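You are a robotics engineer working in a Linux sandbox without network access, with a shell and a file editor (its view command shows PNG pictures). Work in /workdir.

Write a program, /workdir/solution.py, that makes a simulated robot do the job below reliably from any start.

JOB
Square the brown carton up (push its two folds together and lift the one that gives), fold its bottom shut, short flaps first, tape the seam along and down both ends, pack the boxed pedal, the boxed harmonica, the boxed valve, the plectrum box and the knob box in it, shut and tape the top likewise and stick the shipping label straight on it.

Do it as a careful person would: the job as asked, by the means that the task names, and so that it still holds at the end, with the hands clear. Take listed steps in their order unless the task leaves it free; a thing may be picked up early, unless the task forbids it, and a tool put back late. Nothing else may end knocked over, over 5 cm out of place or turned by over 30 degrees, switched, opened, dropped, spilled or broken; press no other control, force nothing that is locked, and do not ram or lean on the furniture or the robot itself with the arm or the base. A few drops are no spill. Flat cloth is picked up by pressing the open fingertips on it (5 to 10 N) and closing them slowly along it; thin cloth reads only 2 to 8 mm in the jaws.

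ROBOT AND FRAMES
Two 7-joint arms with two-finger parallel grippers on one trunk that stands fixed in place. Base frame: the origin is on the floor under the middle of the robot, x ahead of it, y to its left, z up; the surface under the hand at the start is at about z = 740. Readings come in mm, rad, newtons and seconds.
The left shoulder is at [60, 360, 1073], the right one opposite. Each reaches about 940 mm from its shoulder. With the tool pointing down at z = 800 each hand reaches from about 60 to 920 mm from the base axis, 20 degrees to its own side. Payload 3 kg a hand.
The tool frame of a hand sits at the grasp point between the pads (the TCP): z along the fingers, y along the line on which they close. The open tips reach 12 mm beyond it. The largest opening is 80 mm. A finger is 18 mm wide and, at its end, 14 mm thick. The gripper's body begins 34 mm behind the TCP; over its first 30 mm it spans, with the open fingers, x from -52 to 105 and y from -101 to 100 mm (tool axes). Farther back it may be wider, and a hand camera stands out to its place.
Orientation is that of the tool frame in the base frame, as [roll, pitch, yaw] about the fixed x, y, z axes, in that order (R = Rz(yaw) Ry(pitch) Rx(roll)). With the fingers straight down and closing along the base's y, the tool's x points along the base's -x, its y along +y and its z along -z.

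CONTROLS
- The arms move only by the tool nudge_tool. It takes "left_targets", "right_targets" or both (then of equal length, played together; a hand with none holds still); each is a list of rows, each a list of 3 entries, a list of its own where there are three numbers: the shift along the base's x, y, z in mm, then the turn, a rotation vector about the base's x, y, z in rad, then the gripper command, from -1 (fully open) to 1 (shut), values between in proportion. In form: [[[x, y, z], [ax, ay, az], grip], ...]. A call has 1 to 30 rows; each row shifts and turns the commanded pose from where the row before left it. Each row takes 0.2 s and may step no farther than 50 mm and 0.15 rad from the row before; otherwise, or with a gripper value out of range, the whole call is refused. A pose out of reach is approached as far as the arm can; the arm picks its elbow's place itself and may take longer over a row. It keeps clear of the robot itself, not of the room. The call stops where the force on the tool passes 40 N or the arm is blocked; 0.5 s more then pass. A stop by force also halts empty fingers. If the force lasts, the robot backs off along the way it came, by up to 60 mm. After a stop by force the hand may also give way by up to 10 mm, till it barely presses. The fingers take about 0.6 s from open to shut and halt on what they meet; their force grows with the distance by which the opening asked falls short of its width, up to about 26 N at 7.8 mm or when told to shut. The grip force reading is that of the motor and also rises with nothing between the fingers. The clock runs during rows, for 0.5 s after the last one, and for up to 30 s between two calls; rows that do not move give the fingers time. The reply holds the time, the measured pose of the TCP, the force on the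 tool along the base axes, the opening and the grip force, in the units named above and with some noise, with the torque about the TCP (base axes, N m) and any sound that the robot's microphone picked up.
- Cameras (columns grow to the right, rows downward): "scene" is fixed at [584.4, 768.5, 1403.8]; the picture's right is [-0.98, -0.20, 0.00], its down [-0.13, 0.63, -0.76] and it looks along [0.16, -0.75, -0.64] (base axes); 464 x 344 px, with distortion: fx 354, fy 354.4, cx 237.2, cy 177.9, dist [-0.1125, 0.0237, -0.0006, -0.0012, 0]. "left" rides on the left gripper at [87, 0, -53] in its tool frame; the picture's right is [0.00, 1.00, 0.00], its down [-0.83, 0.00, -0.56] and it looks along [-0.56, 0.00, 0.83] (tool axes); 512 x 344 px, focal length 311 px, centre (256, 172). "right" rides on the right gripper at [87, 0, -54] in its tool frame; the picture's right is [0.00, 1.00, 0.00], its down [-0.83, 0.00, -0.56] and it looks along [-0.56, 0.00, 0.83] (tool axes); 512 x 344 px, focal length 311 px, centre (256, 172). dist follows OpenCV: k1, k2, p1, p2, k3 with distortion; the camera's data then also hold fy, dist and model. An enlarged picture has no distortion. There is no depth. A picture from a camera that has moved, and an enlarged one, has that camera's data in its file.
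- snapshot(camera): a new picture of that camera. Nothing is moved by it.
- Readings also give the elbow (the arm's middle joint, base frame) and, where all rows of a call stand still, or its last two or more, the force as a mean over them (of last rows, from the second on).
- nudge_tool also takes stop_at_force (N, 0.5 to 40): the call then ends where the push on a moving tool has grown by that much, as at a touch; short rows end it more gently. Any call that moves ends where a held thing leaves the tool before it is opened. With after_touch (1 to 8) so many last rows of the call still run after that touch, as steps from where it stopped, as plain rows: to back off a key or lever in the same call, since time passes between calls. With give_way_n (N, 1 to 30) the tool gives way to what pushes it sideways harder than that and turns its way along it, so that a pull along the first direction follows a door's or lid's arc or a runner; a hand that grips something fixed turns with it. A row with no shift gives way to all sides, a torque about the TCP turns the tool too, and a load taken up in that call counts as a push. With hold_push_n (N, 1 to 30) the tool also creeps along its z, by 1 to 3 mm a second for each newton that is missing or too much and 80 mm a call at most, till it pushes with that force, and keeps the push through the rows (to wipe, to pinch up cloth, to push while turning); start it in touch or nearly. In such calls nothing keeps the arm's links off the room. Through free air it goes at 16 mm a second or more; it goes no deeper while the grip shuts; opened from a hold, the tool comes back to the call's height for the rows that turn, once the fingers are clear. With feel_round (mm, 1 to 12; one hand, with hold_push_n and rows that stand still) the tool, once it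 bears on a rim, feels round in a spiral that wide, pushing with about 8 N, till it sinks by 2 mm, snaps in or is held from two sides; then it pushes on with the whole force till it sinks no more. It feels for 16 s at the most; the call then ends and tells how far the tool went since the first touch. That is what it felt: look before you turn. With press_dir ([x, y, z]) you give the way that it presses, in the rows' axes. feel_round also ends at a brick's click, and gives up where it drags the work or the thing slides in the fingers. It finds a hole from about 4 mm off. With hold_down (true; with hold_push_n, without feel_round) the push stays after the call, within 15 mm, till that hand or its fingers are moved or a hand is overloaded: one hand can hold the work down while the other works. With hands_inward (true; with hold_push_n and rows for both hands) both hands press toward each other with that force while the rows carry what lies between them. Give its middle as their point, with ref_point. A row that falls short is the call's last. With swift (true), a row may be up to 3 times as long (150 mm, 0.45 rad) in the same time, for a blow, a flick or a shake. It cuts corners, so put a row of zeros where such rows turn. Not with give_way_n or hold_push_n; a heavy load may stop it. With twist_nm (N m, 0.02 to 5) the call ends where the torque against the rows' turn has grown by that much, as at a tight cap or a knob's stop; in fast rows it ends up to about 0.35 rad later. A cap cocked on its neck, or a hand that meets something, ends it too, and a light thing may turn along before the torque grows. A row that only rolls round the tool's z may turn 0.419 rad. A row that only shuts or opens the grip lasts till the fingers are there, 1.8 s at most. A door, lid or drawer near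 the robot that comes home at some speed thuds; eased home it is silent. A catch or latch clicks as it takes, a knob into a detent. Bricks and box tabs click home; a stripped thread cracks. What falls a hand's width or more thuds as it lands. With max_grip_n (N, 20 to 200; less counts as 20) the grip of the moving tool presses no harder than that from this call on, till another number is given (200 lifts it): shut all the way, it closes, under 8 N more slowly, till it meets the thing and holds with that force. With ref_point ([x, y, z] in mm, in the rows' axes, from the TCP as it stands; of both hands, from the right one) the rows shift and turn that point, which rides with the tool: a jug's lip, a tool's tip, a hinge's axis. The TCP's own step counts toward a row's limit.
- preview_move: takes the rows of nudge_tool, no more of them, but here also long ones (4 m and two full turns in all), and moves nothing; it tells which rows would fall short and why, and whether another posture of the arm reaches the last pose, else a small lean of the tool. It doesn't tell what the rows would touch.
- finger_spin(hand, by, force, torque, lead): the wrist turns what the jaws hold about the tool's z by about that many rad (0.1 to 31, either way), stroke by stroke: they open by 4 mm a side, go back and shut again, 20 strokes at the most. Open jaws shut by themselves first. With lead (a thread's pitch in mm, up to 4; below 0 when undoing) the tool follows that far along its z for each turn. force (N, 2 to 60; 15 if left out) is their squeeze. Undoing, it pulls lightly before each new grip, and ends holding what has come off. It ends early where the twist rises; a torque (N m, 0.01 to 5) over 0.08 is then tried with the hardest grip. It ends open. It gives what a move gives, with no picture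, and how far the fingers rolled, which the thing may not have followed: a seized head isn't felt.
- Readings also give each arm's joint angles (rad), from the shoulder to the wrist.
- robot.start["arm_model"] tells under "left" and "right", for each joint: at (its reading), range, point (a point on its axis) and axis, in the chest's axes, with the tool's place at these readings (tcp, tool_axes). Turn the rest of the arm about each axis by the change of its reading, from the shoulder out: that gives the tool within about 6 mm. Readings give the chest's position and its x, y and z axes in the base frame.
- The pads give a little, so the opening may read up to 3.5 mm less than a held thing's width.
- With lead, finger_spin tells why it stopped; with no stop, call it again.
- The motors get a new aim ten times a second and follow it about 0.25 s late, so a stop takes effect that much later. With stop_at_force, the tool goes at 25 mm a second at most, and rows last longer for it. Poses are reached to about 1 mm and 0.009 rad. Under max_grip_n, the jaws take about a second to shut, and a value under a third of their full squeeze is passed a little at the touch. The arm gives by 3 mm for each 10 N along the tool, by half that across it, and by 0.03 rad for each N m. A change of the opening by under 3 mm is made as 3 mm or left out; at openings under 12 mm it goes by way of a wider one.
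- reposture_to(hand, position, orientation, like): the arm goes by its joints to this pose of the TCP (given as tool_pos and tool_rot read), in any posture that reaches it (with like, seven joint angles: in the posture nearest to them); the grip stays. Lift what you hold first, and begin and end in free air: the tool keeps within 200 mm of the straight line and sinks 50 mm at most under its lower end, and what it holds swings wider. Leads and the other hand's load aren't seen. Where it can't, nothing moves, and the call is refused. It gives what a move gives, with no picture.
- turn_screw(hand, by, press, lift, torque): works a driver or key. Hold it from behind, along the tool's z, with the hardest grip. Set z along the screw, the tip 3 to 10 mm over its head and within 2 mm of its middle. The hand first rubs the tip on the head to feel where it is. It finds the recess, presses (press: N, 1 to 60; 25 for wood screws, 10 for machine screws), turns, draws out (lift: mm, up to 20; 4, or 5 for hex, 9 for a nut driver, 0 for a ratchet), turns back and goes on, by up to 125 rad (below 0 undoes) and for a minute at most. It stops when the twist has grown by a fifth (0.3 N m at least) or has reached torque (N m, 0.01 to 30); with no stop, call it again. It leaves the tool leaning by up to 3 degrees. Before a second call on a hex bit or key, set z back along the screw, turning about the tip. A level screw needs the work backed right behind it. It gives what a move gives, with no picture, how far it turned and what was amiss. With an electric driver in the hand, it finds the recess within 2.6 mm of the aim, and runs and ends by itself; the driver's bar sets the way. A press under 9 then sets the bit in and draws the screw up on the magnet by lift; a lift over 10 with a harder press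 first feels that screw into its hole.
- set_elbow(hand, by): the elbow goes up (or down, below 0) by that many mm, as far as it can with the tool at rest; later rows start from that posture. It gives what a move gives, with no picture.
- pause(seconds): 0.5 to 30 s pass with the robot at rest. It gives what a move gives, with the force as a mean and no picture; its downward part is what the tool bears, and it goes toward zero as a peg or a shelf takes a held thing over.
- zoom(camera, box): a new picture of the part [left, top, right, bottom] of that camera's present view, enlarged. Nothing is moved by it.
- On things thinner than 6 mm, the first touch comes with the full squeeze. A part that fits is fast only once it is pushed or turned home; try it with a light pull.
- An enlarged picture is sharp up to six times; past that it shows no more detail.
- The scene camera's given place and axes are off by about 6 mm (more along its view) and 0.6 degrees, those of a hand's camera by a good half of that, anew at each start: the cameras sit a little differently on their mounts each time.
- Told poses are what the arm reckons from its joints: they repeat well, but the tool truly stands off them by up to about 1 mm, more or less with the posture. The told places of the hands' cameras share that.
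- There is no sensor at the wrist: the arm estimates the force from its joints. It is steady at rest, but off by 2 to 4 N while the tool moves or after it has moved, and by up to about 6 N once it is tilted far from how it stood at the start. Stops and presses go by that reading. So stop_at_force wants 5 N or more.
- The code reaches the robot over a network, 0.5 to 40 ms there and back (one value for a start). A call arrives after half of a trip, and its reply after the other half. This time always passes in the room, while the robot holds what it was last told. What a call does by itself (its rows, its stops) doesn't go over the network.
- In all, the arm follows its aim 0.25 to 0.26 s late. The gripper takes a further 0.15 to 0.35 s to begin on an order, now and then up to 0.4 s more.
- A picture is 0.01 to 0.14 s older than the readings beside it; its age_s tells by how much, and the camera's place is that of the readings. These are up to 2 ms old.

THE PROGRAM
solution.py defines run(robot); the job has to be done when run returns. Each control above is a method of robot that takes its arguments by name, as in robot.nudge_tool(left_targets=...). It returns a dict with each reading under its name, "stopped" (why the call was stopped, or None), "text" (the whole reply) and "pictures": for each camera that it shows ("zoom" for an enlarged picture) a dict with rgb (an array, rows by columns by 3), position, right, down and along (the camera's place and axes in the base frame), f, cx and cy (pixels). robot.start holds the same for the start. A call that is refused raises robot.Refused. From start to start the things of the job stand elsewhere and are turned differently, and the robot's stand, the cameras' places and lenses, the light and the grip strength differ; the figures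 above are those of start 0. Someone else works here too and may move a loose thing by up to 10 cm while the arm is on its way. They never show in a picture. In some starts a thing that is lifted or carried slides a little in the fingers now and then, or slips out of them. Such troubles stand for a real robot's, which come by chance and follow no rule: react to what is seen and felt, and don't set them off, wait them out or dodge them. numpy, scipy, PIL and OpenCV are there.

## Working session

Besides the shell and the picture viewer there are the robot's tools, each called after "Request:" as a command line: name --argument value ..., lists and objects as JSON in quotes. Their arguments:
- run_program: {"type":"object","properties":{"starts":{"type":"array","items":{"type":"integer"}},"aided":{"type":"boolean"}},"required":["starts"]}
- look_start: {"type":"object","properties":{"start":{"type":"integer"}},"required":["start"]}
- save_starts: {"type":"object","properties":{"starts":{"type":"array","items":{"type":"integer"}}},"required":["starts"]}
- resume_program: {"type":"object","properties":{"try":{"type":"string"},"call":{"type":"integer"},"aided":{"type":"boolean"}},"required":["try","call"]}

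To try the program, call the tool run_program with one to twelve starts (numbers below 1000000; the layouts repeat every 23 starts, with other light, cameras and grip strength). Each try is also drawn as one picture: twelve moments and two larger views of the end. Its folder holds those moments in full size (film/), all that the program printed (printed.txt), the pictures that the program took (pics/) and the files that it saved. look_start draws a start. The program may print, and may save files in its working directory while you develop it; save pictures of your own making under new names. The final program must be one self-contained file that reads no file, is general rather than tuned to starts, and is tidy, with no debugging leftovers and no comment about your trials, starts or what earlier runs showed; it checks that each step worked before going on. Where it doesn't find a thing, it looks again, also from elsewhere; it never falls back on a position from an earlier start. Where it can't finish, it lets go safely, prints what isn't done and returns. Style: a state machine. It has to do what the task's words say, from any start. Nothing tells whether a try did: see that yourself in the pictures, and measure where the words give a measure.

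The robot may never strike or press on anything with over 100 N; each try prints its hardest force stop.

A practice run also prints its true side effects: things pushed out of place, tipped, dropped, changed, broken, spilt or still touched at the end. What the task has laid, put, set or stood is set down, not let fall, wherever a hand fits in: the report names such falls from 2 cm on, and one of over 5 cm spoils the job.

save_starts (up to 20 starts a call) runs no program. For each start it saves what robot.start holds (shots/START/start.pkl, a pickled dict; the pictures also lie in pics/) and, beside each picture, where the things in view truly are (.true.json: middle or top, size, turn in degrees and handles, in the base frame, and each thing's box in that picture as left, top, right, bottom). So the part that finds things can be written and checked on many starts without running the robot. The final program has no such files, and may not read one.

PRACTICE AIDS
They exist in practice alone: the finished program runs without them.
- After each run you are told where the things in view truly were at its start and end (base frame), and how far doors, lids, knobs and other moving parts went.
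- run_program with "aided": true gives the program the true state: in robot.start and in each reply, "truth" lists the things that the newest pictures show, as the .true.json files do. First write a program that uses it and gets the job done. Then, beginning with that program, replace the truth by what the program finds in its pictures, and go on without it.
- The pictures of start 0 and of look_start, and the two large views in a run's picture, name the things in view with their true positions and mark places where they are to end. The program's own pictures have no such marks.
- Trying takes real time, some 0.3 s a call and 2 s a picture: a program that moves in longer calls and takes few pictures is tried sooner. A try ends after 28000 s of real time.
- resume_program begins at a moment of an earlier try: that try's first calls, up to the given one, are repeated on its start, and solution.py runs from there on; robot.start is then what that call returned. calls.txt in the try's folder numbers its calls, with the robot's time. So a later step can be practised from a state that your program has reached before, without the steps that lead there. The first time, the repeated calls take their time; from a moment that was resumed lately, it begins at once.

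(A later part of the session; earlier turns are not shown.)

```bash
cd /workdir; sed -n 380,760p src/p5_job.py; cat dev/b.py
```

```text
        if max(carton.flaps[2:]) < -28:
            return self.spread_short if self.end == "top" and len(self.packed) < len(GOODS) else self.fold_short
        self.arms.park("left")
        self.spread(carton.left, carton.flaps[2:], -95,
                    lambda hand, outward, angle: pointing(-outward, np.interp(angle, (-40, 0), (7, 14)), outward))
        self.carton = replace(carton, flaps=carton.flaps[:2] + (-55, -55))
        return self.spread_long

    def spread_short(self):
        carton = self.see_carton()
        if max(carton.flaps[:2]) < -32:
            return self.pick

        def axes_at(hand, outward, angle):
            lean = np.interp(angle, (-40, 4), (0, 0.14)) * (hand == "left")
            return frame(-Z - lean * outward - 0.36 * SIDE[hand] * carton.left, x=outward)

        self.arms.park("left")
        self.spread(carton.near, carton.flaps[:2], -68, axes_at)
        self.carton = replace(carton, flaps=(-40, -40) + carton.flaps[2:])
        return self.spread_short

    def folding(self, axis, angle, radius, leans, apart=0):
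        """Both hands on the outside of two opposite flaps; spread flaps are taken by their free edges.

        The wrists lean away from the flaps by leans, and each toward its own side by apart.
        """
        def aim(hand, side):
            outward = side * axis
            axes = rot(self.carton.near, side * apart) @ pointing(-outward, leans[hand], outward)
            if angle < 0:
                return touching(hand, self.carton.on_flap(outward, angle, 75, 2) - 20 * Z, outward, axes)
            return touching(hand, self.carton.on_flap(outward, angle, radius, 2),
                            outward * cosd(angle) + Z * sind(angle), axes)
        return both(aim)

    def fold_short(self):
        """Bend the short flaps well past level, so that they spring back to lie under the long ones."""
        arms, carton = self.arms, self.carton

        def hands(angle):
            return self.folding(carton.near, angle, np.interp(angle, (40, 100, 146), (55, 31, 29)),
                                {"left": np.interp(angle, (-14, 0, 60), (0, 8, 25)),
                                 "right": np.interp(angle, (-14, 0, 60), (0, 5, 14))},
                                np.interp(angle, (90, 146), (14, 2)))

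        first = min(carton.flaps[:2]) - 6
        outside = shifted(hands(first), lambda side: 8 * side * carton.near)
        arms.park("left")
        over = carton.rim + 100 - outside["left"].at[2]
        arms.go(shifted(outside, lambda side: over * Z + 120 * side * carton.left), raised(outside, over))
        arms.go(outside, step=20)
        arms.go(*map(hands, np.linspace(first, 146, math.ceil((146 - first) / 10) + 1)), step=6)
        for _ in range(3):
            arms.go({hand: arms.aim[hand].moved(aim.at - arms.pose(hand).at) for hand, aim in hands(146).items()},
                    step=3, wait=5)
        arms.pause(18)
        arms.go(raised(hands(130), 30), raised(hands(70), 55), step=15)
        arms.go(shifted(hands(70), lambda side: 100 * Z + 150 * side * carton.left))
        if min(self.see_carton(flaps=(88, 88) + carton.flaps[2:]).flaps[:2]) < 83:
            return self.fold_short
        return self.fold_long

    def fold_long(self):
        arms, carton = self.arms, self.carton

        def hands(angle):
            share = np.clip(angle / 60, 0, 1)
            stage = self.folding(carton.left, angle, np.interp(angle, (20, 88), (55, 40)), dict.fromkeys(SIDE, 17 * share))
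            return shifted(stage, lambda side: 22 * side * share * carton.near)

        first = min(carton.flaps[2:]) - 8
        outside = shifted(hands(first), lambda side: 10 * side * carton.left)
        arms.park("left")
        arms.go(raised(outside, 90))
        arms.go(outside, step=20)
        for angles in (np.linspace(first, max(first, 35), 9), np.linspace(max(first, 35), 88, 8)):
            arms.go(*map(hands, angles), step=7)
            if max(math.dist(arms.pose(hand).at, arms.aim[hand].at) for hand in SIDE) > 11:
                arms.go(raised(hands(angles[0]), 30), step=15)
                raise Setback("the long flaps catch on the short ones")
        arms.pause(12)
        arms.go(shifted(hands(88), lambda side: 100 * Z + 25 * side * carton.left), step=15)
        if min(self.see_carton(flaps=AJAR).flaps[2:]) < 34:
            return self.fold_long
        self.done(f"fold the {self.end}")
        return self.take_gun

    # ------------------------------------------------------------------------ tape

    def holds_gun(self):
        return self.arms.aim["right"].opening == 0 and 17 < self.arms.pose("right").opening < 30

    def feeder_gap(self, aim):
        """How far the body of the right hand keeps off the feeder and the label that stands out from it."""
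        body = aim.at + vec(*itertools.product(range(-20, 21, 10), range(-101, -60, 10), (-34, -50))) @ aim.axes.T
        body = (body - vec(*self.label[:2], TABLE)) @ rot(Z, self.label[2])
        return min((np.abs(body - middle) - half).max(1).min()
                   for middle, half in (((26, 0, 0), (60, 59, 75)), ((0, 0, 0), (57, 38, 75))))

    def grasp_gun(self, grip):
        arms = self.arms
        arms.move("right", grip.backed(110), replace(grip.backed(60), opening=80), step=30)
        if not self.eyes.gun_lies_at(self.gun):
            raise Setback("the tape gun has been moved")
        arms.move("right", grip.backed(50), wait=3)
        if arms.move("right", grip, step=5, stop_at_force=8) or not 19 < arms.grip("right", 0) < 27:
            arms.grip("right", 50)
            raise Setback("the gun's handle is not between the fingers")

    def release_gun(self, grip):
        arms = self.arms
        arms.move("right", replace(grip, opening=0).moved(25 * Z), step=25)
        arms.move("right", replace(grip, opening=0).moved(-8 * Z), step=3, stop_at_force=8)
        arms.grip("right", 50)
        arms.move("right", grip.backed(40), grip.backed(40).moved(80 * Z), step=25)

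    def tidy_gun(self):
        """See that the gun lies at its place, and far enough from the feeder to be taken there."""
        self.arms.park("left")
        self.gun = self.eyes.gun(self.gun)
        goal, wanted = self.gun_place, "tape the top" in self.to_do
        astray = math.dist(self.gun[:2], goal[:2]) > 7 or abs(wrapped(self.gun[2] - goal[2], 360)) > 8
        if not astray and (self.feeder_gap(gun_grip(self.gun)) > 0 or not wanted):
            return self.next_step()
        roll = next((roll for roll in range(0, 25, 4) if self.feeder_gap(gun_grip(self.gun, roll=roll)) > 3), 24)
        self.grasp_gun(gun_grip(self.gun, roll=roll))
        lift = 12 if math.dist(self.gun[:2], goal[:2]) < 60 else 260
        self.arms.move("right", *(replace(gun_grip(pose, roll=roll), opening=0).moved(lift * Z) for pose in (self.gun, goal)),
                       step=15, turn=4)
        self.gun = goal
        self.release_gun(gun_grip(goal, roll=roll))
        return self.tidy_gun

    def gun_at(self, near, up, slope, left=0):
        """The right hand such that the roller is at this point from the carton's top, the gun rising at slope."""
        axes = rot(Z, self.carton.yaw) @ rot(Y, slope - 90) @ frame(Y, x=Z) @ rot(Y, -GUN_SLANT)
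        return Aim(self.carton.point(near, left, up + 1.5) - axes @ self.roller, axes, 0)

    def gun_ready(self):
        return self.gun_at(-40, max(70, 940 - self.carton.rim), 90, -250)

    def take_gun(self):
        arms = self.arms
        arms.park("left")
        self.gun = self.eyes.gun(self.gun)
        grip = gun_grip(self.gun)
        if self.feeder_gap(grip) <= 0 or abs(self.gun[2]) > 35:
            return self.tidy_gun
        self.grasp_gun(grip)
        self.roller = ROLLER
        arms.shift("right", 90 * Z, step=15)
        arms.shift("right", 210 * Z)
        arms.move("right", self.gun_ready())
        return self.tape

    def feel(self, aim_at, values, normal, force):
        """Step the roller through the values until a surface pushes back with this force; returns that value."""
        arms = self.arms
        arms.move("right", aim_at(values[0]), step=4, wait=3)
        rest, opening = arms.force("right"), arms.pose("right").opening
        for value in values[1:]:
            arms.move("right", aim_at(value), wait=2)
            if (arms.force("right") - rest) @ normal >= force or arms.pose("right").opening > opening + 0.5:
                return value
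        raise Setback("the roller does not meet the carton")

    def tape(self):
        """Hold the long flaps shut with the left hand; roll the tape up the far end, along the seam and down the near end."""
        self.carton = self.eyes.carton(self.carton)
        arms, carton, gun = self.arms, self.carton, self.gun_at
        arms.move("left", Aim(carton.point(60, 0, 125), pointing(-carton.near, 12, carton.near), 60),
                  Aim(carton.point(60, 0, 72)))
        arms.move("left", Aim(carton.point(60, 0, 17)), Aim(carton.point(60, 0, 9)), step=4)
        arms.hold_down("left", 24)
        if arms.pose("left").at[2] > carton.rim + 18.5:
            raise Setback("the long flaps do not come down level")

        arms.move("right", gun(-145, -20, 90, -170), gun(-145, -62, 90, -120), gun(-145, -62, 90))
        far = self.feel(lambda near: gun(near, -62, 90), [-131, *np.arange(-124, -105, 1.5)], -carton.near, 4.5)
        arms.move("right", gun(far, -4, 90), step=5)
        arms.move("right", gun(far - 6, 8, 90), gun(-118, 22, 90), gun(-103, 26, 90), step=4)
        top = self.feel(lambda up: gun(-103, up, 90), [22, *np.arange(19, 0, -1.5)], Z, 7)
        self.roller = self.roller - (top - 8.8) * vec(cosd(GUN_SLANT), 0, -sind(GUN_SLANT))
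        arms.move("right", gun(-50, 8.5, 85), step=5)

        arms.lift_off("left")
        arms.move("left", Aim(carton.point(60, 130, 80)), Aim(carton.point(-20, 130, 70), pointing(-carton.left, 38, carton.left), 0),
                  Aim(carton.point(-20, 64, 35)), Aim(carton.point(-20, 62, 19)), step=30)
        arms.hold_down("left", 22, press_dir=[0, 0, -1])
        arms.move("right", gun(30, 7.5, 55), gun(90, 3.5, 27), gun(106, 3.5, 25), step=6)
        arms.move("right", gun(108, 13, 25), *(gun(113.5 + 19 * sind(angle), 15 * cosd(angle), 25) for angle in (0, 30, 60, 90)),
                  gun(134, -8, 25), step=4)
        near = self.feel(lambda near: gun(near, -8, 25), [130, *np.arange(127, 108, -1.5)], carton.near, 5.5)
        arms.move("right", gun(near, -72, 25), step=5)

        arms.heard = ""
        arms.move("right", gun(near + 8, -74, 40), gun(near + 25, -74, 48), gun(205, -72, 48), step=5, turn=3)
        for pull in range(220, 290, 15):
            arms.move("right", gun(pull, -72, 48), step=5)
            if "snap" in arms.heard:
                break
        arms.lift_off("left")
        arms.park("left")
        arms.move("right", gun(190, 60, 55))
        return self.return_gun

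    def return_gun(self):
        arms = self.arms
        grip = gun_grip(self.gun)
        grip = grip.moved(grip.axes @ (ROLLER - self.roller))
        now = arms.aim["right"]
        if now.axes[2, 2] > -0.7:
            lift = self.carton.rim + 70 - (now.at + now.axes @ self.roller)[2]
            arms.move("right", now.moved(max(0, lift) * Z), self.gun_ready())
        arms.move("right", replace(grip, opening=0).moved(300 * Z))
        self.release_gun(grip)
        arms.park("right")
        return self.check_tape

    def check_tape(self):
        seam, *tails = self.eyes.tape_cover(self.see_carton(flaps=SHUT))
        if seam < 0.5:
            self.carton = replace(self.carton, flaps=AJAR)
        elif seam > 0.9 and min(tails) > 0.65:
            self.done(f"tape the {self.end}")
        return self.tidy_gun

    # ------------------------------------------------------------------------ packing

    def holds(self, block):
        """Whether a block lies within the carton's walls."""
        offset = block.centre - self.carton.point(0, 0, 0)
        return abs(offset @ self.carton.near) < 105 and abs(offset @ self.carton.left) < 70 and offset[2] < 0

    def pick(self):
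        """Find the next item; take it, unless it is in the carton already."""
        arms = self.arms
        item = next((item for item in GOODS if item not in self.packed), None)
        if not item:
            return self.spread_long
        block = self.eyes.goods(item, self.places + [vec(*self.board[:2], 770), self.carton.point(0, 0, -50)])
        if self.holds(block):
            return self.count_in(item, block)
        block = block.resting_on((BOARD_LEVEL, TABLE))
        grip, width = goods_grip(block, vec(self.edge + 222, self.left_end + 10, BENCH_LEVEL), 1 if item is VALVE else -3)
        self.places = [block.centre]
        arms.move("left", replace(grip, opening=80).backed(120), replace(grip, opening=80).backed(45), step=30)
        if not self.eyes.lies_at(item, block):
            raise Setback(f"the {item.name} has been moved")
        arms.move("left", grip.backed(25), wait=4)
        if arms.move("left", grip, step=5, stop_at_force=8) or abs(arms.grip("left", 0) - width + 1) > 4:
            arms.grip("left", grip.opening)
            raise Setback(f"the {item.name} is not between the fingers")
        self.held = item, block, grip, width
        return self.stow

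    def count_in(self, item, block):
        self.packed[item], self.places = block, []
        self.done(f"pack the {item.name}")
        return self.pick

    def resting_place(self, item, size):
        """Where (near, left) a block can lie safely on those before it, the height of its bed, and that under the fingers."""
        carton = self.carton

        def heights(near, left, half_near, half_left):
            grid = vec(*itertools.product(np.linspace(-half_near, half_near, 13), np.linspace(-half_left, half_left, 13)))
            spots = carton.point(near, left, 0) + grid @ vec(carton.near, carton.left)
            levels = [np.where(block.hides(spots * vec(1, 1, 0), spots + 100 * Z), block.top(), 0)
                      for block in self.packed.values()]
            return grid.astype(np.float32), np.max(levels + [np.full(len(grid), TABLE + 7.5)], axis=0)

        def cost(place):
            grid, levels = heights(*place, size[0] / 2 + 2, size[1] / 2)
            margin = cv2.pointPolygonTest(cv2.convexHull(grid[levels > levels.max() - 6]), (0, 0), True)
            return math.dist(place, wanted) + 4 * max(0, 7 - margin) + 2 * max(0, levels.max() + size[2] - storey)

        middle = (self.packed[PEDAL].centre - carton.point(0, 0, 0)) @ carton.near if self.packed else 0
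        near, left, storey = PACKING[item]
        wanted = np.clip(middle, -8, 8) + near, left
        place = min(itertools.product(range(-24, 25), range(left - 4, left + 5, 4)), key=cost)
        return place, heights(*place, size[0] / 2, size[1] / 2)[1].max(), heights(*place, size[0] / 2 + 20, 12)[1].max()

    def stow(self):
        """Lower the held item onto its place, with the hand's body kept in the middle of the carton."""
        arms, carton = self.arms, self.carton
        item, block, grip, width = self.held
        size = width, block.size[0] + block.size[1] - width, block.size[2]
        (near, left), bed, beside = self.resting_place(item, size)
        hang = grip.at[2] - block.corners()[:, 2].min()
        level = max(bed + hang, beside + 18, 777)
        roll = np.clip(0.6 * near, -10, 7) * np.interp(level, (808, 822), (1, 0.2))

        def inside(share, z):
            return Aim(carton.point((near - hang * sind(roll)) * share, left, z - carton.rim),
                       rot(carton.left, roll) @ pointing(carton.left, 18, carton.left))

        self.places = [carton.point(0, 0, -50), block.centre]
        arms.shift("left", 30 * Z, step=10)
        arms.move("left", Aim(vec(min(grip.at[0], 750), grip.at[1], 955)), leaned("left", inside(0, 955)), inside(0.5, 875),
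                  step=25)
        arms.move("left", inside(1, level + 14), step=10)
        further = 25 if abs(near) < 9 and level == bed + hang else 0
        if arms.move("left", inside(1, max(level - further, 775)), step=3, stop_at_force=6):
            arms.shift("left", 1.5 * Z)
        if abs(arms.pose("left").opening - width + 1) > 4:
            raise Dropped(f"the {item.name} has left the fingers")
        arms.grip("left", width + 10)
        self.held = None
        arms.move("left", inside(0.5, 875), step=10)
        arms.move("left", leaned("left", inside(0, 955)))
        block = Block(carton.point(near, left, bed + size[2] / 2 - carton.rim), rot(Z, carton.yaw), size)
        with contextlib.suppress(Setback):      # others may hide it
            block = self.eyes.goods(item, [block.centre])
        return self.count_in(item, block) if self.holds(block) else self.pick

    def put_back(self):
        arms, (_, block, grip, _) = self.arms, self.held
        holding = replace(grip, opening=0)
        arms.move("left", Aim(vec(*arms.aim["left"].at[:2], 960)), Aim(vec(min(grip.at[0], 750), grip.at[1], 960)),
                  holding.moved(25 * Z), step=25)
        arms.move("left", holding.moved(-5 * Z), step=3, stop_at_force=6)
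        arms.grip("left", grip.opening)
        self.held, self.places = None, [block.centre]
        arms.move("left", grip.backed(120))
        return self.spread_long

    # ------------------------------------------------------------------------ label

    def take_label(self):
        arms = self.arms
        self.see_carton()
        arms.park("left")
        self.label = self.eyes.label(self.label, 300)
        forward = rot(Z, self.label[2]) @ X
        grip = label_grip(vec(*self.label[:2], LABEL_LEVEL + 14) - 33 * forward, forward, 45)
        arms.move("right", replace(grip, opening=66).moved(90 * Z - 50 * forward), grip.moved(-50 * forward))
        arms.move("right", grip, step=10)
        arms.grip("right", 0)
        arms.move("right", grip.moved(20 * Z - 5 * forward), grip.moved(60 * Z - 10 * forward), grip.moved(130 * Z - 20 * forward), step=6)
        return self.stick_label

    def stick_label(self):
        """Lay the label down from its far end on, press it, and draw the fingers off its near end."""
        arms, carton = self.arms, self.carton

        def laying(near, up, pitch):
            return label_grip(carton.point(near + 4.5, LABEL_ASIDE, up + 1.75), -carton.near, pitch)

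        arms.reposture("right", laying(45, 1010 - carton.rim, 50).moved(-150 * carton.left), vec(0, 0.3, 0.5, 2, -1.4, 0.7, 0.2))
        arms.move("right", laying(45, 135, 45), step=25)
        arms.move("right", laying(5, 92, 35), step=10, wait=3)
        arms.move("right", laying(5, 68, 35), laying(14, 56, 40), laying(24, 38, 47), laying(27, 16, 59), step=4, wait=4)
        arms.move("right", replace(laying(27, 19, 59), opening=14), wait=4)
        arms.move("right", laying(55, 38, 55), step=4)
        arms.move("right", laying(100, 90, 55), step=8)
        arms.park()
        return self.press_label

    def press_label(self):
        arms, carton = self.arms, self.carton
        self.label = self.eyes.stuck_label(carton)
        turn = rot(Z, self.label[2])
        spots = [Aim(placed(vec(along, across, carton.rim + 14), self.label), turn @ pointing(-Y, 8, Y), 0)
                 for along in (44, 0, -44) for across in (20, -20)]
        arms.move("left", spots[0].moved(80 * Z))
        arms.move("left", *(spot.moved(lift * Z) for spot in spots for lift in (12, -3, -3, 12)), step=5)
        self.label = self.eyes.stuck_label(carton)
        if abs(wrapped(self.label[2] - carton.yaw, 180)) < 6:
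            self.done("stick the label on")
        return None


def run(robot):
    Job(robot).run()
"""b.py final | [cheat] [stop=a,b] [resume=runs/x:call] [goto=state] [limit=n]"""
import sys, glob, py_compile
A=dict((a.split('=')+[1])[:2] for a in sys.argv[1:]); parts=[open(f).read().rstrip('\n')+'\n' for f in sorted(glob.glob('/workdir/src/p*.py'))]
s='\n\n'.join(parts); off=s[:s.index(parts[-1])].count('\n')
if 'final' not in A:
    res,base=None,0
    if 'resume' in A:
        r,base=A['resume'].split(':'); base=int(base); res=[l for l in open(f'/workdir/{r}/states.txt') if l.startswith('(%d,'%base)][-1].strip()
    s+='\nONCE=%r'%('once' in A)
    s+='\nCHEAT=%r; STOP=%r; RESUME=%r; BASE=%d; GOTO=%r; LIMIT=%d; OFFSET=%d\n'%('cheat' in A,A.get('stop','').split(','),res,base,A.get('goto'),int(A.get('limit',1200)),off)+open('/workdir/dev/tail2.py').read()
open('/workdir/solution.py','w').write(s); py_compile.compile('/workdir/solution.py',doraise=True)
```

```bash
cd /workdir; ls runs | tail -14; cat dev/tail2.py; for s in 10; do d=$(ls -d runs/062_*_$s 2>/dev/null || ls -d runs/062*$s); echo $d; done
```

```text
061_start19
061_start4
062_start0
062_start1
062_start10
062_start12
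062_start13
062_start14
062_start16
062_start19
062_start21
062_start4
062_start6
062_start7


# ---- development only
import sys, time
np.set_printoptions(precision=4, suppress=True, linewidth=100000)
array = np.array
class Spy:
    def __init__(s, robot):
        s.r = robot; s.start = robot.start; s.Refused = robot.Refused; s.n = 0; s.truth = {}; s.known = {}; s.pics = []; s.t = 0; s.trace = open('trace.txt', 'w')
    def __getattr__(s, name):
        def call(**kw):
            rep = getattr(s.r, name)(**kw); s.n += 1; s.t = rep.get('time_s', s.t)
            if name == 'snapshot':
                s.pics.append((s.n, kw['camera']))
                for t in rep.get('truth') or []: s.truth[t['name']] = s.known[t['name']] = t
            fr = sys._getframe(1)
            while fr and not isinstance(fr.f_locals.get('self'), Job): fr = fr.f_back
            hands = [h for h in SIDE if h + '_targets' in kw] or list(SIDE)
            extra = [l for l in rep['text'].split('\n') if l.split(':')[0] not in rep and l.strip()]
            if 'left_tool_pos' in rep and name != 'snapshot':
                print(s.n + BASE, '%.0fs' % s.t, fr and '%s:%d' % (fr.f_code.co_name, fr.f_lineno - OFFSET), name[:3], *['%s%s F%s o%.1f q%s' % (h[0], np.round(rep[h + '_tool_pos']).astype(int), np.round(rep[h + '_force']).astype(int), rep[h + '_opening'], np.round(rep[h + '_joint angles'], 2)) for h in hands], (rep['stopped'] or '')[:100], *[l[:200] for l in extra], file=s.trace, flush=True)
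            return rep
        return call
def fmt(v): return ','.join('%.0f' % x if abs(x) >= 10 else '%.1f' % x for x in np.ravel(v))
def true_of(spy, name, args, got):
    T = spy.truth; c = T.get('brown carton')
    if name in ('flat', 'calibrate') and c: return vec(*placed(vec(0, -75, 0), (*c['centre'][:2], c['yaw'] + 90))[:2], c['yaw'] + 90)
    if name == 'gun' and 'red tape gun' in T: g = T['red tape gun']; return vec(*placed(vec(35, 11, 0), (*g['centre'][:2], g['yaw']))[:2], g['yaw'])
    if name in ('label', 'stuck_label') and 'shipping label' in T: g = T['shipping label']; return vec(*g['centre'][:2], wrapped(g['yaw'] + 90, 180))
    if name == 'board' and 'goods board' in T: g = T['goods board']; return vec(*g['centre'][:2], wrapped(g['yaw'] + 90, 180))
    if name == 'goods' and args[0].name in T: g = T[args[0].name]; return Block(vec(*g['centre']), rot(Z, g['yaw']) @ rot(X, g['tilt'] if g['tilt'] < 30 else 0), args[0].size)
    if name == 'carton' and c:
        k = args[0]; p = vec(*c['centre'])
        if k.stance == 'lying':
            w = [T[n]['now'] for n in ('brown carton left wall',) if n in T] + [180 - T[n]['now'] for n in ('brown carton back wall',) if n in T]
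            k = replace(k, yaw=wrapped(c['yaw'] + 90, 180), skew=90 - w[0] if w else k.skew); p = p - 76.75 * sind(k.skew) * k.left
            return replace(k, x=p[0], y=p[1])
        k = replace(k, yaw=k.yaw + wrapped(c['yaw'] - k.yaw, 180)); p = p + k.left * 76.7 * np.sign((k.point(0, 0, 0) - p) @ k.left); k = replace(k, x=p[0], y=p[1]); fl = list(k.flaps)
        for n, t in T.items():
            if 'flap' in n and abs(t['pivot'][2] - k.rim) < 20:
                d = vec(*t['pivot']) - k.point(0, 0, 0); a = vec(*t['axis'])
                fl[(0 if d @ k.near > 0 else 1) if abs(a @ k.left) > .7 else (2 if d @ k.left > 0 else 3)] = t['now']
        return replace(k, flaps=tuple(fl))
def numbers(v):
    if isinstance(v, tuple) and len(v) == 2: v = v[0]
    if isinstance(v, Carton): return vec(v.x, v.y, v.yaw, *(v.flaps if v.stance != 'lying' else ()), v.skew)
    if isinstance(v, Block): return vec(*v.centre, wrapped(math.degrees(math.atan2(v.axes[1, 0], v.axes[0, 0])), 180), math.degrees(math.acos(min(1, v.axes[2, 2]))))
    return np.ravel(np.array(v, float))
def watch(name):
    inner = getattr(Eyes, name)
    def outer(self, *args):
        spy = self.arms.robot; spy.truth = {}; spy.pics = []; t0 = time.process_time(); before = {k: v.copy() for k, v in self.mount.items()}; got = trouble = None
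        try: got = inner(self, *args)
        except Setback as e: trouble = e
        truth = true_of(spy, name, args, got); bad = got is None; text = 'FAIL' if bad else fmt(numbers(got))
        if truth is not None:
            if got is not None:
                err = numbers(got) - numbers(truth)
                if name == 'goods': err[3] = wrapped(err[3], 180)
                bad = np.abs(err).max() > 6; text += ' err ' + fmt(err) if np.abs(err).max() > 2.5 else ''
            else: text += ' true ' + fmt(numbers(truth))
        if name == 'board' and got: text += ' corner ' + fmt(got[1])
        if name not in ('lies_at', 'gun_lies_at') or not got: print('     see', name, args[0].name if 'goods' in name else '', text, 'BAD' * int(bad), '#%d' % (spy.pics[0][0] + BASE) if spy.pics else '', 'x%d' % len(spy.pics), file=LOG, flush=True)
        if name != 'table_edge': print(repr(dict(name=name, args=args, pics=spy.pics, mount=before, brown=self.brown, truth=truth, cpu=time.process_time() - t0)).replace('\n', ''), file=VLOG, flush=True)
        if CHEAT and truth is not None and name in ('carton', 'goods', 'stuck_label') and bad: return truth
        if CHEAT and name == 'tape_cover': return 1, 1, 1
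        if CHEAT and name.endswith('lies_at'): return True
        if trouble: raise trouble
        return got
    setattr(Eyes, name, outer)
for _n in ('flat', 'calibrate', 'board', 'gun', 'label', 'carton', 'goods', 'tape_cover', 'stuck_label', 'lies_at', 'gun_lies_at'): watch(_n)
STATES = 'survey align square overbend stand turn turn_upright spread_long spread_short fold_short fold_long tidy_gun take_gun tape return_gun check_tape pick stow put_back take_label stick_label press_label'.split()
class Stop(Exception): pass
def log_state(name):
    inner = getattr(Job, name)
    @functools.wraps(inner)
    def outer(self):
        spy = self.arms.robot
        if name in STOP or spy.n > LIMIT: raise Stop
        print('[%d] %.0fs %s' % (spy.n + BASE, spy.t, name), file=LOG, flush=True)
        d = {k: v for k, v in vars(self).items() if k not in ('arms', 'eyes')}
        print(repr((spy.n + BASE, name, d, self.eyes.mount, self.eyes.brown, self.arms.aim)).replace('\n', ''), file=SLOG, flush=True)
        return inner(self)
    setattr(Job, name, outer)
for _n in STATES:
    if hasattr(Job, _n): log_state(_n)
def run(robot):
    global VLOG, SLOG, LOG
    LOG = open('log.txt', 'w')
    VLOG, SLOG = open('vision.txt', 'w'), open('states.txt', 'w')
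    job = Job(Spy(robot))
    if RESUME:
        _, name, d, job.eyes.mount, job.eyes.brown, job.arms.aim = eval(RESUME); vars(job).update(d); first = [getattr(job, GOTO or name)]; survey = job.survey
        job.survey = lambda: first.pop() if first else survey(); job.survey.__name__ = 'survey'
    inner = job.recover
    def recover(state):
        print('SETBACK [%d] %s: %s' % (job.arms.robot.n + BASE, state.__name__, sys.exc_info()[1]), file=LOG, flush=True)
        if ONCE: raise Stop
        return inner(state)
    job.recover = recover
    try: job.run()
    except Stop: print('stopped for development')
runs/062_start10
```

```bash
cd /workdir; cat runs/062_start10/log.txt | head -120; grep -n "tape:" runs/062_start10/trace.txt | cut -c1-200 | head -60
```

```text
[0] 0s survey
     see flat  665,-19,7.1 err 0.8,-2.8,0.1  #4 x1
     see calibrate  664,-17,6.9  #7 x3
     see board  734,302,13 corner 509,440,-0.3  #16 x1
     see calibrate  666,-15,7.2  #20 x3
     see gun  718,-272,0.1  #29 x1
     see label  689,-455,-5.6  #32 x1
[33] 58s align
     see flat  664,-16,7.0  #36 x1
[42] 80s align
     see flat  665,-24,-0.4  #45 x1
[45] 86s square
     see carton  660,-21,-1.4,64 err -4.0,1.8,-0.4,-1.0  #57 x2
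[60] 126s overbend
     see carton  669,64,0.6,1.7 err 1.2,4.3,-0.4,3.9  #75 x4
[84] 188s tidy_gun
     see gun  718,-272,0.0  #89 x1
[89] 200s stand
     see carton  670,67,0.6,3.5 err 1.7,6.6,-0.4,5.7 BAD #93 x4
[111] 250s turn
     see carton  653,-15,-90,0.2,-0.6,-0.2,0.3,0.6  #115 x2
[124] 284s turn
     see carton  659,-19,-8.6,0.5,-0.6,0.1,-0.2,-0.4  #127 x4
[136] 300s spread_long
     see carton  659,-19,-8.6,0.2,-1.0,0.2,-0.4,-0.3  #139 x2
[151] 348s spread_long
     see carton  658,-19,-8.4,0.8,-0.9,-56,-54,0.4  #155 x2
[158] 357s fold_short
     see carton  658,-19,-9.0,88,92,-56,-55,-0.4  #172 x2
[175] 416s fold_long
     see carton  657,-22,-6.5,89,92,42,44,-1.8 err -3.5,-0.3,-0.5,0.2,2.2,0.3,0.3,-1.3  #186 x2
[189] 458s take_gun
     see gun  719,-272,0.1 err 2.8,-0.4,0.1  #193 x1
[202] 485s tape
     see carton  657,-22,-6.4,89,89,42,42,-1.9 err -3.4,-0.2,-0.4,0.5,-0.2,0.5,-2.0,-0.2  #205 x2
[255] 589s return_gun
[262] 608s check_tape
     see carton  657,-22,-6.3,90,90,90,90,-1.7 err -3.0,0.6,-0.3,-0.1,-0.2,-0.3,-0.1,0.3  #265 x2
     see tape_cover  1.0,0.0,0.0  #271 x2
[274] 624s tidy_gun
     see gun  723,-273,-0.0 err 2.7,-0.1,-0.0  #278 x1
[278] 633s take_gun
     see gun  723,-273,-0.1 err 2.8,0.1,-0.1  #281 x1
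[290] 654s tape
     see carton  657,-22,-6.6,90,90,90,90,-1.8 err -2.6,0.9,-0.6,-0.1,-0.2,-0.3,-0.1,-0.1  #293 x2
[344] 757s return_gun
[351] 776s check_tape
     see carton  658,-22,-7.0,90,90,90,90,-1.7 err -2.9,1.5,-1.0,0.0,-0.1,-0.3,-0.1,0.0  #354 x2
     see tape_cover  1.0,0.0,0.0  #360 x2
[363] 792s tidy_gun
     see gun  726,-271,-0.3 err 2.8,0.1,-0.3  #367 x1
[378] 822s tidy_gun
     see gun  719,-272,0.3 err 2.9,0.4,0.3  #381 x1
[381] 826s take_gun
     see gun  719,-272,0.2 err 2.8,0.4,0.2  #384 x1
[393] 848s tape
     see carton  658,-23,-6.6,90,90,90,90,-1.7 err -2.9,1.1,-0.6,0.0,-0.1,-0.3,-0.1,0.1  #396 x2
SETBACK [417] tape: the roller does not meet the carton
[419] 887s return_gun
[426] 905s check_tape
     see carton  628,0.1,-13,90,90,90,90,-1.4 err 1.6,23,-0.3,0.0,0.0,-0.3,-0.3,0.3 BAD #429 x2
     see tape_cover  0.0,0.0,0.1  #435 x2
[438] 923s tidy_gun
     see gun  834,-283,-3.1  #443 x1
164:203 488s tape:549 nud l[ 627    8 1185] F[ 0 -1 -1] o79.6 q[ 0.4   0.52  0.42  1.08 -0.54  1.76 -0.82] 
165:204 489s tape:549 nud l[ 628    7 1185] F[ 0 -1 -1] o79.6 q[ 0.4   0.52  0.42  1.08 -0.54  1.76 -0.82] 
166:206 492s tape:549 nud l[ 524   93 1131] F[ 1 -2 -2] o79.6 q[ 0.15 -0.19  0.35  2.16  0.12  0.97 -0.26] 
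167:207 493s tape:549 nud l[ 524   92 1131] F[ 1 -1 -2] o79.6 q[ 0.15 -0.18  0.35  2.16  0.12  0.97 -0.26] 
168:209 497s tape:551 nud l[597 -12 990] F[ 0 -2  1] o59.6 q[ 0.23  0.35  0.42  1.91 -0.35  0.76  0.74] 
169:210 500s tape:553 nud l[598 -14 934] F[-2 -2 10] o58.4 q[ 0.26  0.43  0.38  1.93 -0.42  0.65  0.8 ] 
170:211 502s tape:554 nud l[598 -15 932] F[-9  0 23] o58.4 q[ 0.27  0.44  0.38  1.93 -0.42  0.65  0.8 ] 
171:212 504s tape:558 nud r[ 833  -42 1042] F[-1 -1 -5] o22.0 q[0.   0.92 0.36 1.1  1.14 1.03 1.28] 
180:221 517s tape:560 nud r[ 803  -38 1100] F[ 3 -1 -4] o22.8 q[-0.03  0.74  0.39  1.27  1.17  1.01  1.27] 
181:222 521s tape:561 nud r[ 792  -36 1130] F[-2 -2 -3] o22.0 q[-0.03  0.67  0.39  1.31  1.17  1.02  1.33] 
192:233 535s tape:564 nud r[ 723  -30 1116] F[ 0 -1  6] o22.0 q[-0.09  0.46  0.46  1.66  1.33  0.94  1.07] 
193:234 537s tape:566 nud l[599 -12 963] F[ 0 -3 -2] o59.6 q[ 0.25  0.39  0.4   1.92 -0.38  0.71  0.76] 
194:235 542s tape:567 nud l[684  37 935] F[-1 -3 -2] o0.0 q[-0.3   0.74  0.79  1.73  0.23  0.71 -1.53] 
195:236 544s tape:569 nud l[684  37 933] F[-7 -3 22] o0.0 q[-0.3   0.74  0.8   1.74  0.23  0.7  -1.54] 
196:237 550s tape:570 nud r[ 549  -12 1094] F[-1 -1  0] o22.8 q[-0.1  -0.03  0.56  2.31  1.92  0.86  0.19] 
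197:238 556s tape:570 nud r[ 400    6 1029] F[-2 -1  0] o22.8 q[ 0.03 -0.27  0.68  2.74  2.53  1.   -0.68] 
198:239 560s tape:571 nud r[ 372    9 1017] F[-3 -1 -4] o22.0 q[ 0.04 -0.3   0.73  2.8   2.61  1.02 -0.68] 
208:249 573s tape:574 nud r[389   7 953] F[-5 -1 -4] o22.8 q[-0.04  0.01  0.71  2.74  2.57  1.1  -0.94] 
209:250 579s tape:577 nud r[ 354   10 1004] F[ 0 -1 -5] o22.8 q[ 0.09 -0.31  0.71  2.8   2.5   0.95 -0.23] 
210:251 580s tape:579 nud r[ 340   12 1004] F[-1  2 -4] o22.8 q[ 0.1  -0.36  0.75  2.83  2.54  0.95 -0.22] 
211:252 582s tape:582 nud l[684  38 966] F[ 0 -1 -1] o0.0 q[-0.32  0.69  0.81  1.72  0.24  0.76 -1.51] 
212:253 586s tape:583 nud l[ 500  419 1080] F[ 2 -1  0] o80.0 q[-0.74 -0.38  0.57  2.38  0.22  1.09 -0.32] 
213:254 587s tape:583 rep l[ 500  420 1080] F[-1 -1 -1] o80.0 q[-0.05 -0.32 -0.08  2.39 -0.03  1.07 -0.12] r[ 340   12 1004] F[-2 -1 -6] o22.8 q[ 0.1  -0.36  0.75  2.83  2.54  0.95 -0.22] 
214:255 589s tape:584 nud r[ 390    6 1147] F[-3 -1 -7] o22.0 q[ 0.17 -0.57  0.53  2.66  2.08  0.82  0.41] 
226:269 618s check_tape:601 nud l[ 496  -17 1126] F[ 0 -2 -3] o80.0 q[ 0.3   0.01  0.44  1.93 -0.08  1.13  0.77] 
227:270 619s check_tape:601 nud l[ 496  -17 1126] F[ 0 -2 -2] o80.0 q[ 0.3   0.01  0.43  1.93 -0.08  1.13  0.76] 
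228:272 623s check_tape:601 nud l[ 805   92 1006] F[ 3 -3 -1] o80.0 q[-0.09  0.85  0.54  1.16  0.18  1.04 -2.1 ] 
229:273 624s check_tape:601 nud l[ 805   91 1005] F[ 3 -3 -2] o80.0 q[-0.09  0.85  0.53  1.16  0.18  1.04 -2.1 ] 
243:291 657s tape:549 nud l[ 628    6 1185] F[-1 -1 -1] o80.0 q[ 0.29  0.56  0.6   1.07 -0.63  1.78 -0.78] 
244:292 658s tape:549 nud l[ 628    6 1185] F[-2 -2  0] o80.0 q[ 0.3   0.56  0.6   1.07 -0.63  1.78 -0.78] 
245:294 660s tape:549 nud l[ 525   91 1130] F[ 0 -2 -2] o80.0 q[-0.11 -0.21  0.58  2.16  0.18  0.98 -0.3 ] 
246:295 661s tape:549 nud l[ 525   91 1130] F[ 1 -2 -1] o80.0 q[-0.11 -0.21  0.59  2.15  0.18  0.98 -0.3 ] 
247:297 664s tape:551 nud l[598 -14 990] F[ 1 -3 -1] o60.0 q[ 0.08  0.38  0.6   1.9  -0.44  0.78  0.8 ] 
248:298 667s tape:553 nud l[598 -14 932] F[-2  0  9] o60.0 q[ 0.1   0.48  0.56  1.92 -0.55  0.69  0.87] 
249:299 669s tape:554 nud l[598 -16 932] F[-8  1 22] o60.0 q[ 0.1   0.48  0.56  1.92 -0.55  0.69  0.87] 
250:300 671s tape:558 nud r[ 834  -43 1040] F[-1 -2 -3] o22.0 q[0.02 0.92 0.33 1.09 1.17 1.05 1.26] 
257:307 682s tape:560 nud r[ 808  -39 1097] F[ 1  0 -6] o22.4 q[-0.01  0.75  0.36  1.25  1.19  1.03  1.27] 
258:308 685s tape:561 nud r[ 792  -37 1128] F[-1 -1 -4] o22.0 q[-0.02  0.67  0.36  1.31  1.2   1.03  1.31] 
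270:320 700s tape:564 nud r[ 724  -30 1114] F[1 0 9] o22.0 q[-0.08  0.46  0.43  1.67  1.36  0.95  1.05] 
271:321 702s tape:566 nud l[599 -14 965] F[ 0 -2  0] o60.0 q[ 0.08  0.42  0.58  1.9  -0.48  0.74  0.82] 
272:322 707s tape:567 nud l[685  37 935] F[ 0 -3 -2] o0.0 q[-0.45  0.88  0.99  1.74 -0.07  0.7  -1.36] 
273:323 708s tape:569 nud l[684  37 933] F[-4 -2 22] o0.0 q[-0.45  0.88  0.99  1.74 -0.07  0.69 -1.36] 
274:324 716s tape:570 nud r[ 550   -8 1091] F[0 0 1] o23.2 q[-0.07 -0.01  0.54  2.3   1.93  0.86  0.18] 
275:325 722s tape:570 nud r[ 401    8 1025] F[ 0  0 -1] o23.2 q[ 0.05 -0.23  0.65  2.73  2.52  1.   -0.69] 
276:326 726s tape:571 nud r[ 374   12 1013] F[-1 -2 -3] o22.0 q[ 0.09 -0.26  0.68  2.78  2.6   1.01 -0.72] 
288:338 741s tape:574 nud r[394  10 949] F[-6 -1 -4] o23.2 q[ 0.03  0.04  0.64  2.72  2.56  1.1  -0.96] 
289:339 747s tape:577 nud r[356  14 999] F[-1 -3 -5] o23.2 q[ 0.09 -0.28  0.7   2.79  2.51  0.95 -0.27] 
290:340 748s tape:579 nud r[341  15 999] F[-1 -2 -3] o23.2 q[ 0.13 -0.31  0.72  2.81  2.55  0.95 -0.26] 
291:341 750s tape:582 nud l[684  38 967] F[ 3 -2 -1] o0.0 q[-0.48  0.83  1.02  1.73 -0.05  0.74 -1.34] 
292:342 753s tape:583 nud l[ 500  420 1081] F[ 1 -1 -1] o80.0 q[-1.12 -0.52  0.89  2.37  0.44  1.16 -0.49] 
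293:343 756s tape:583 rep l[ 500  420 1080] F[ 0 -2 -1] o80.0 q[-0.06 -0.32 -0.08  2.39 -0.02  1.07 -0.12] r[342  15 999] F[-1 -1 -6] o23.2 q[ 0.13 -0.31  0.72  2.81  2.55  0.95 -0.26] 
294:344 757s tape:584 nud r[ 392    9 1141] F[-2 -1 -6] o22.0 q[ 0.19 -0.54  0.51  2.65  2.11  0.81  0.36] 
306:358 785s check_tape:601 nud l[ 498  -16 1126] F[ 0 -2 -1] o80.0 q[ 0.3   0.02  0.44  1.92 -0.08  1.13  0.77] 
307:359 786s check_tape:601 nud l[ 499  -17 1126] F[ 0 -2 -1] o80.0 q[ 0.3   0.02  0.43  1.92 -0.08  1.13  0.76] 
308:361 791s check_tape:601 nud l[ 807   89 1005] F[ 1 -2 -2] o80.0 q[-0.08  0.87  0.54  1.13  0.16  1.05 -2.09] 
309:362 792s check_tape:601 nud l[ 806   89 1005] F[ 1 -2 -2] o80.0 q[-0.08  0.87  0.54  1.14  0.16  1.05 -2.09] 
335:394 851s tape:549 nud l[ 629    5 1184] F[-1 -4 -3] o80.0 q[ 0.3   0.56  0.6   1.06 -0.63  1.79 -0.79] 
336:395 852s tape:549 nud l[ 629    5 1185] F[-1 -3 -2] o80.0 q[ 0.3   0.56  0.6   1.06 -0.63  1.79 -0.78] 
337:397 854s tape:549 nud l[ 526   91 1131] F[ 1 -2 -3] o80.0 q[-0.05 -0.2   0.53  2.15  0.17  0.98 -0.29] 
338:398 856s tape:549 nud l[ 526   91 1131] F[ 2 -3 -3] o80.0 q[-0.05 -0.2   0.53  2.15  0.17  0.98 -0.29] 
```

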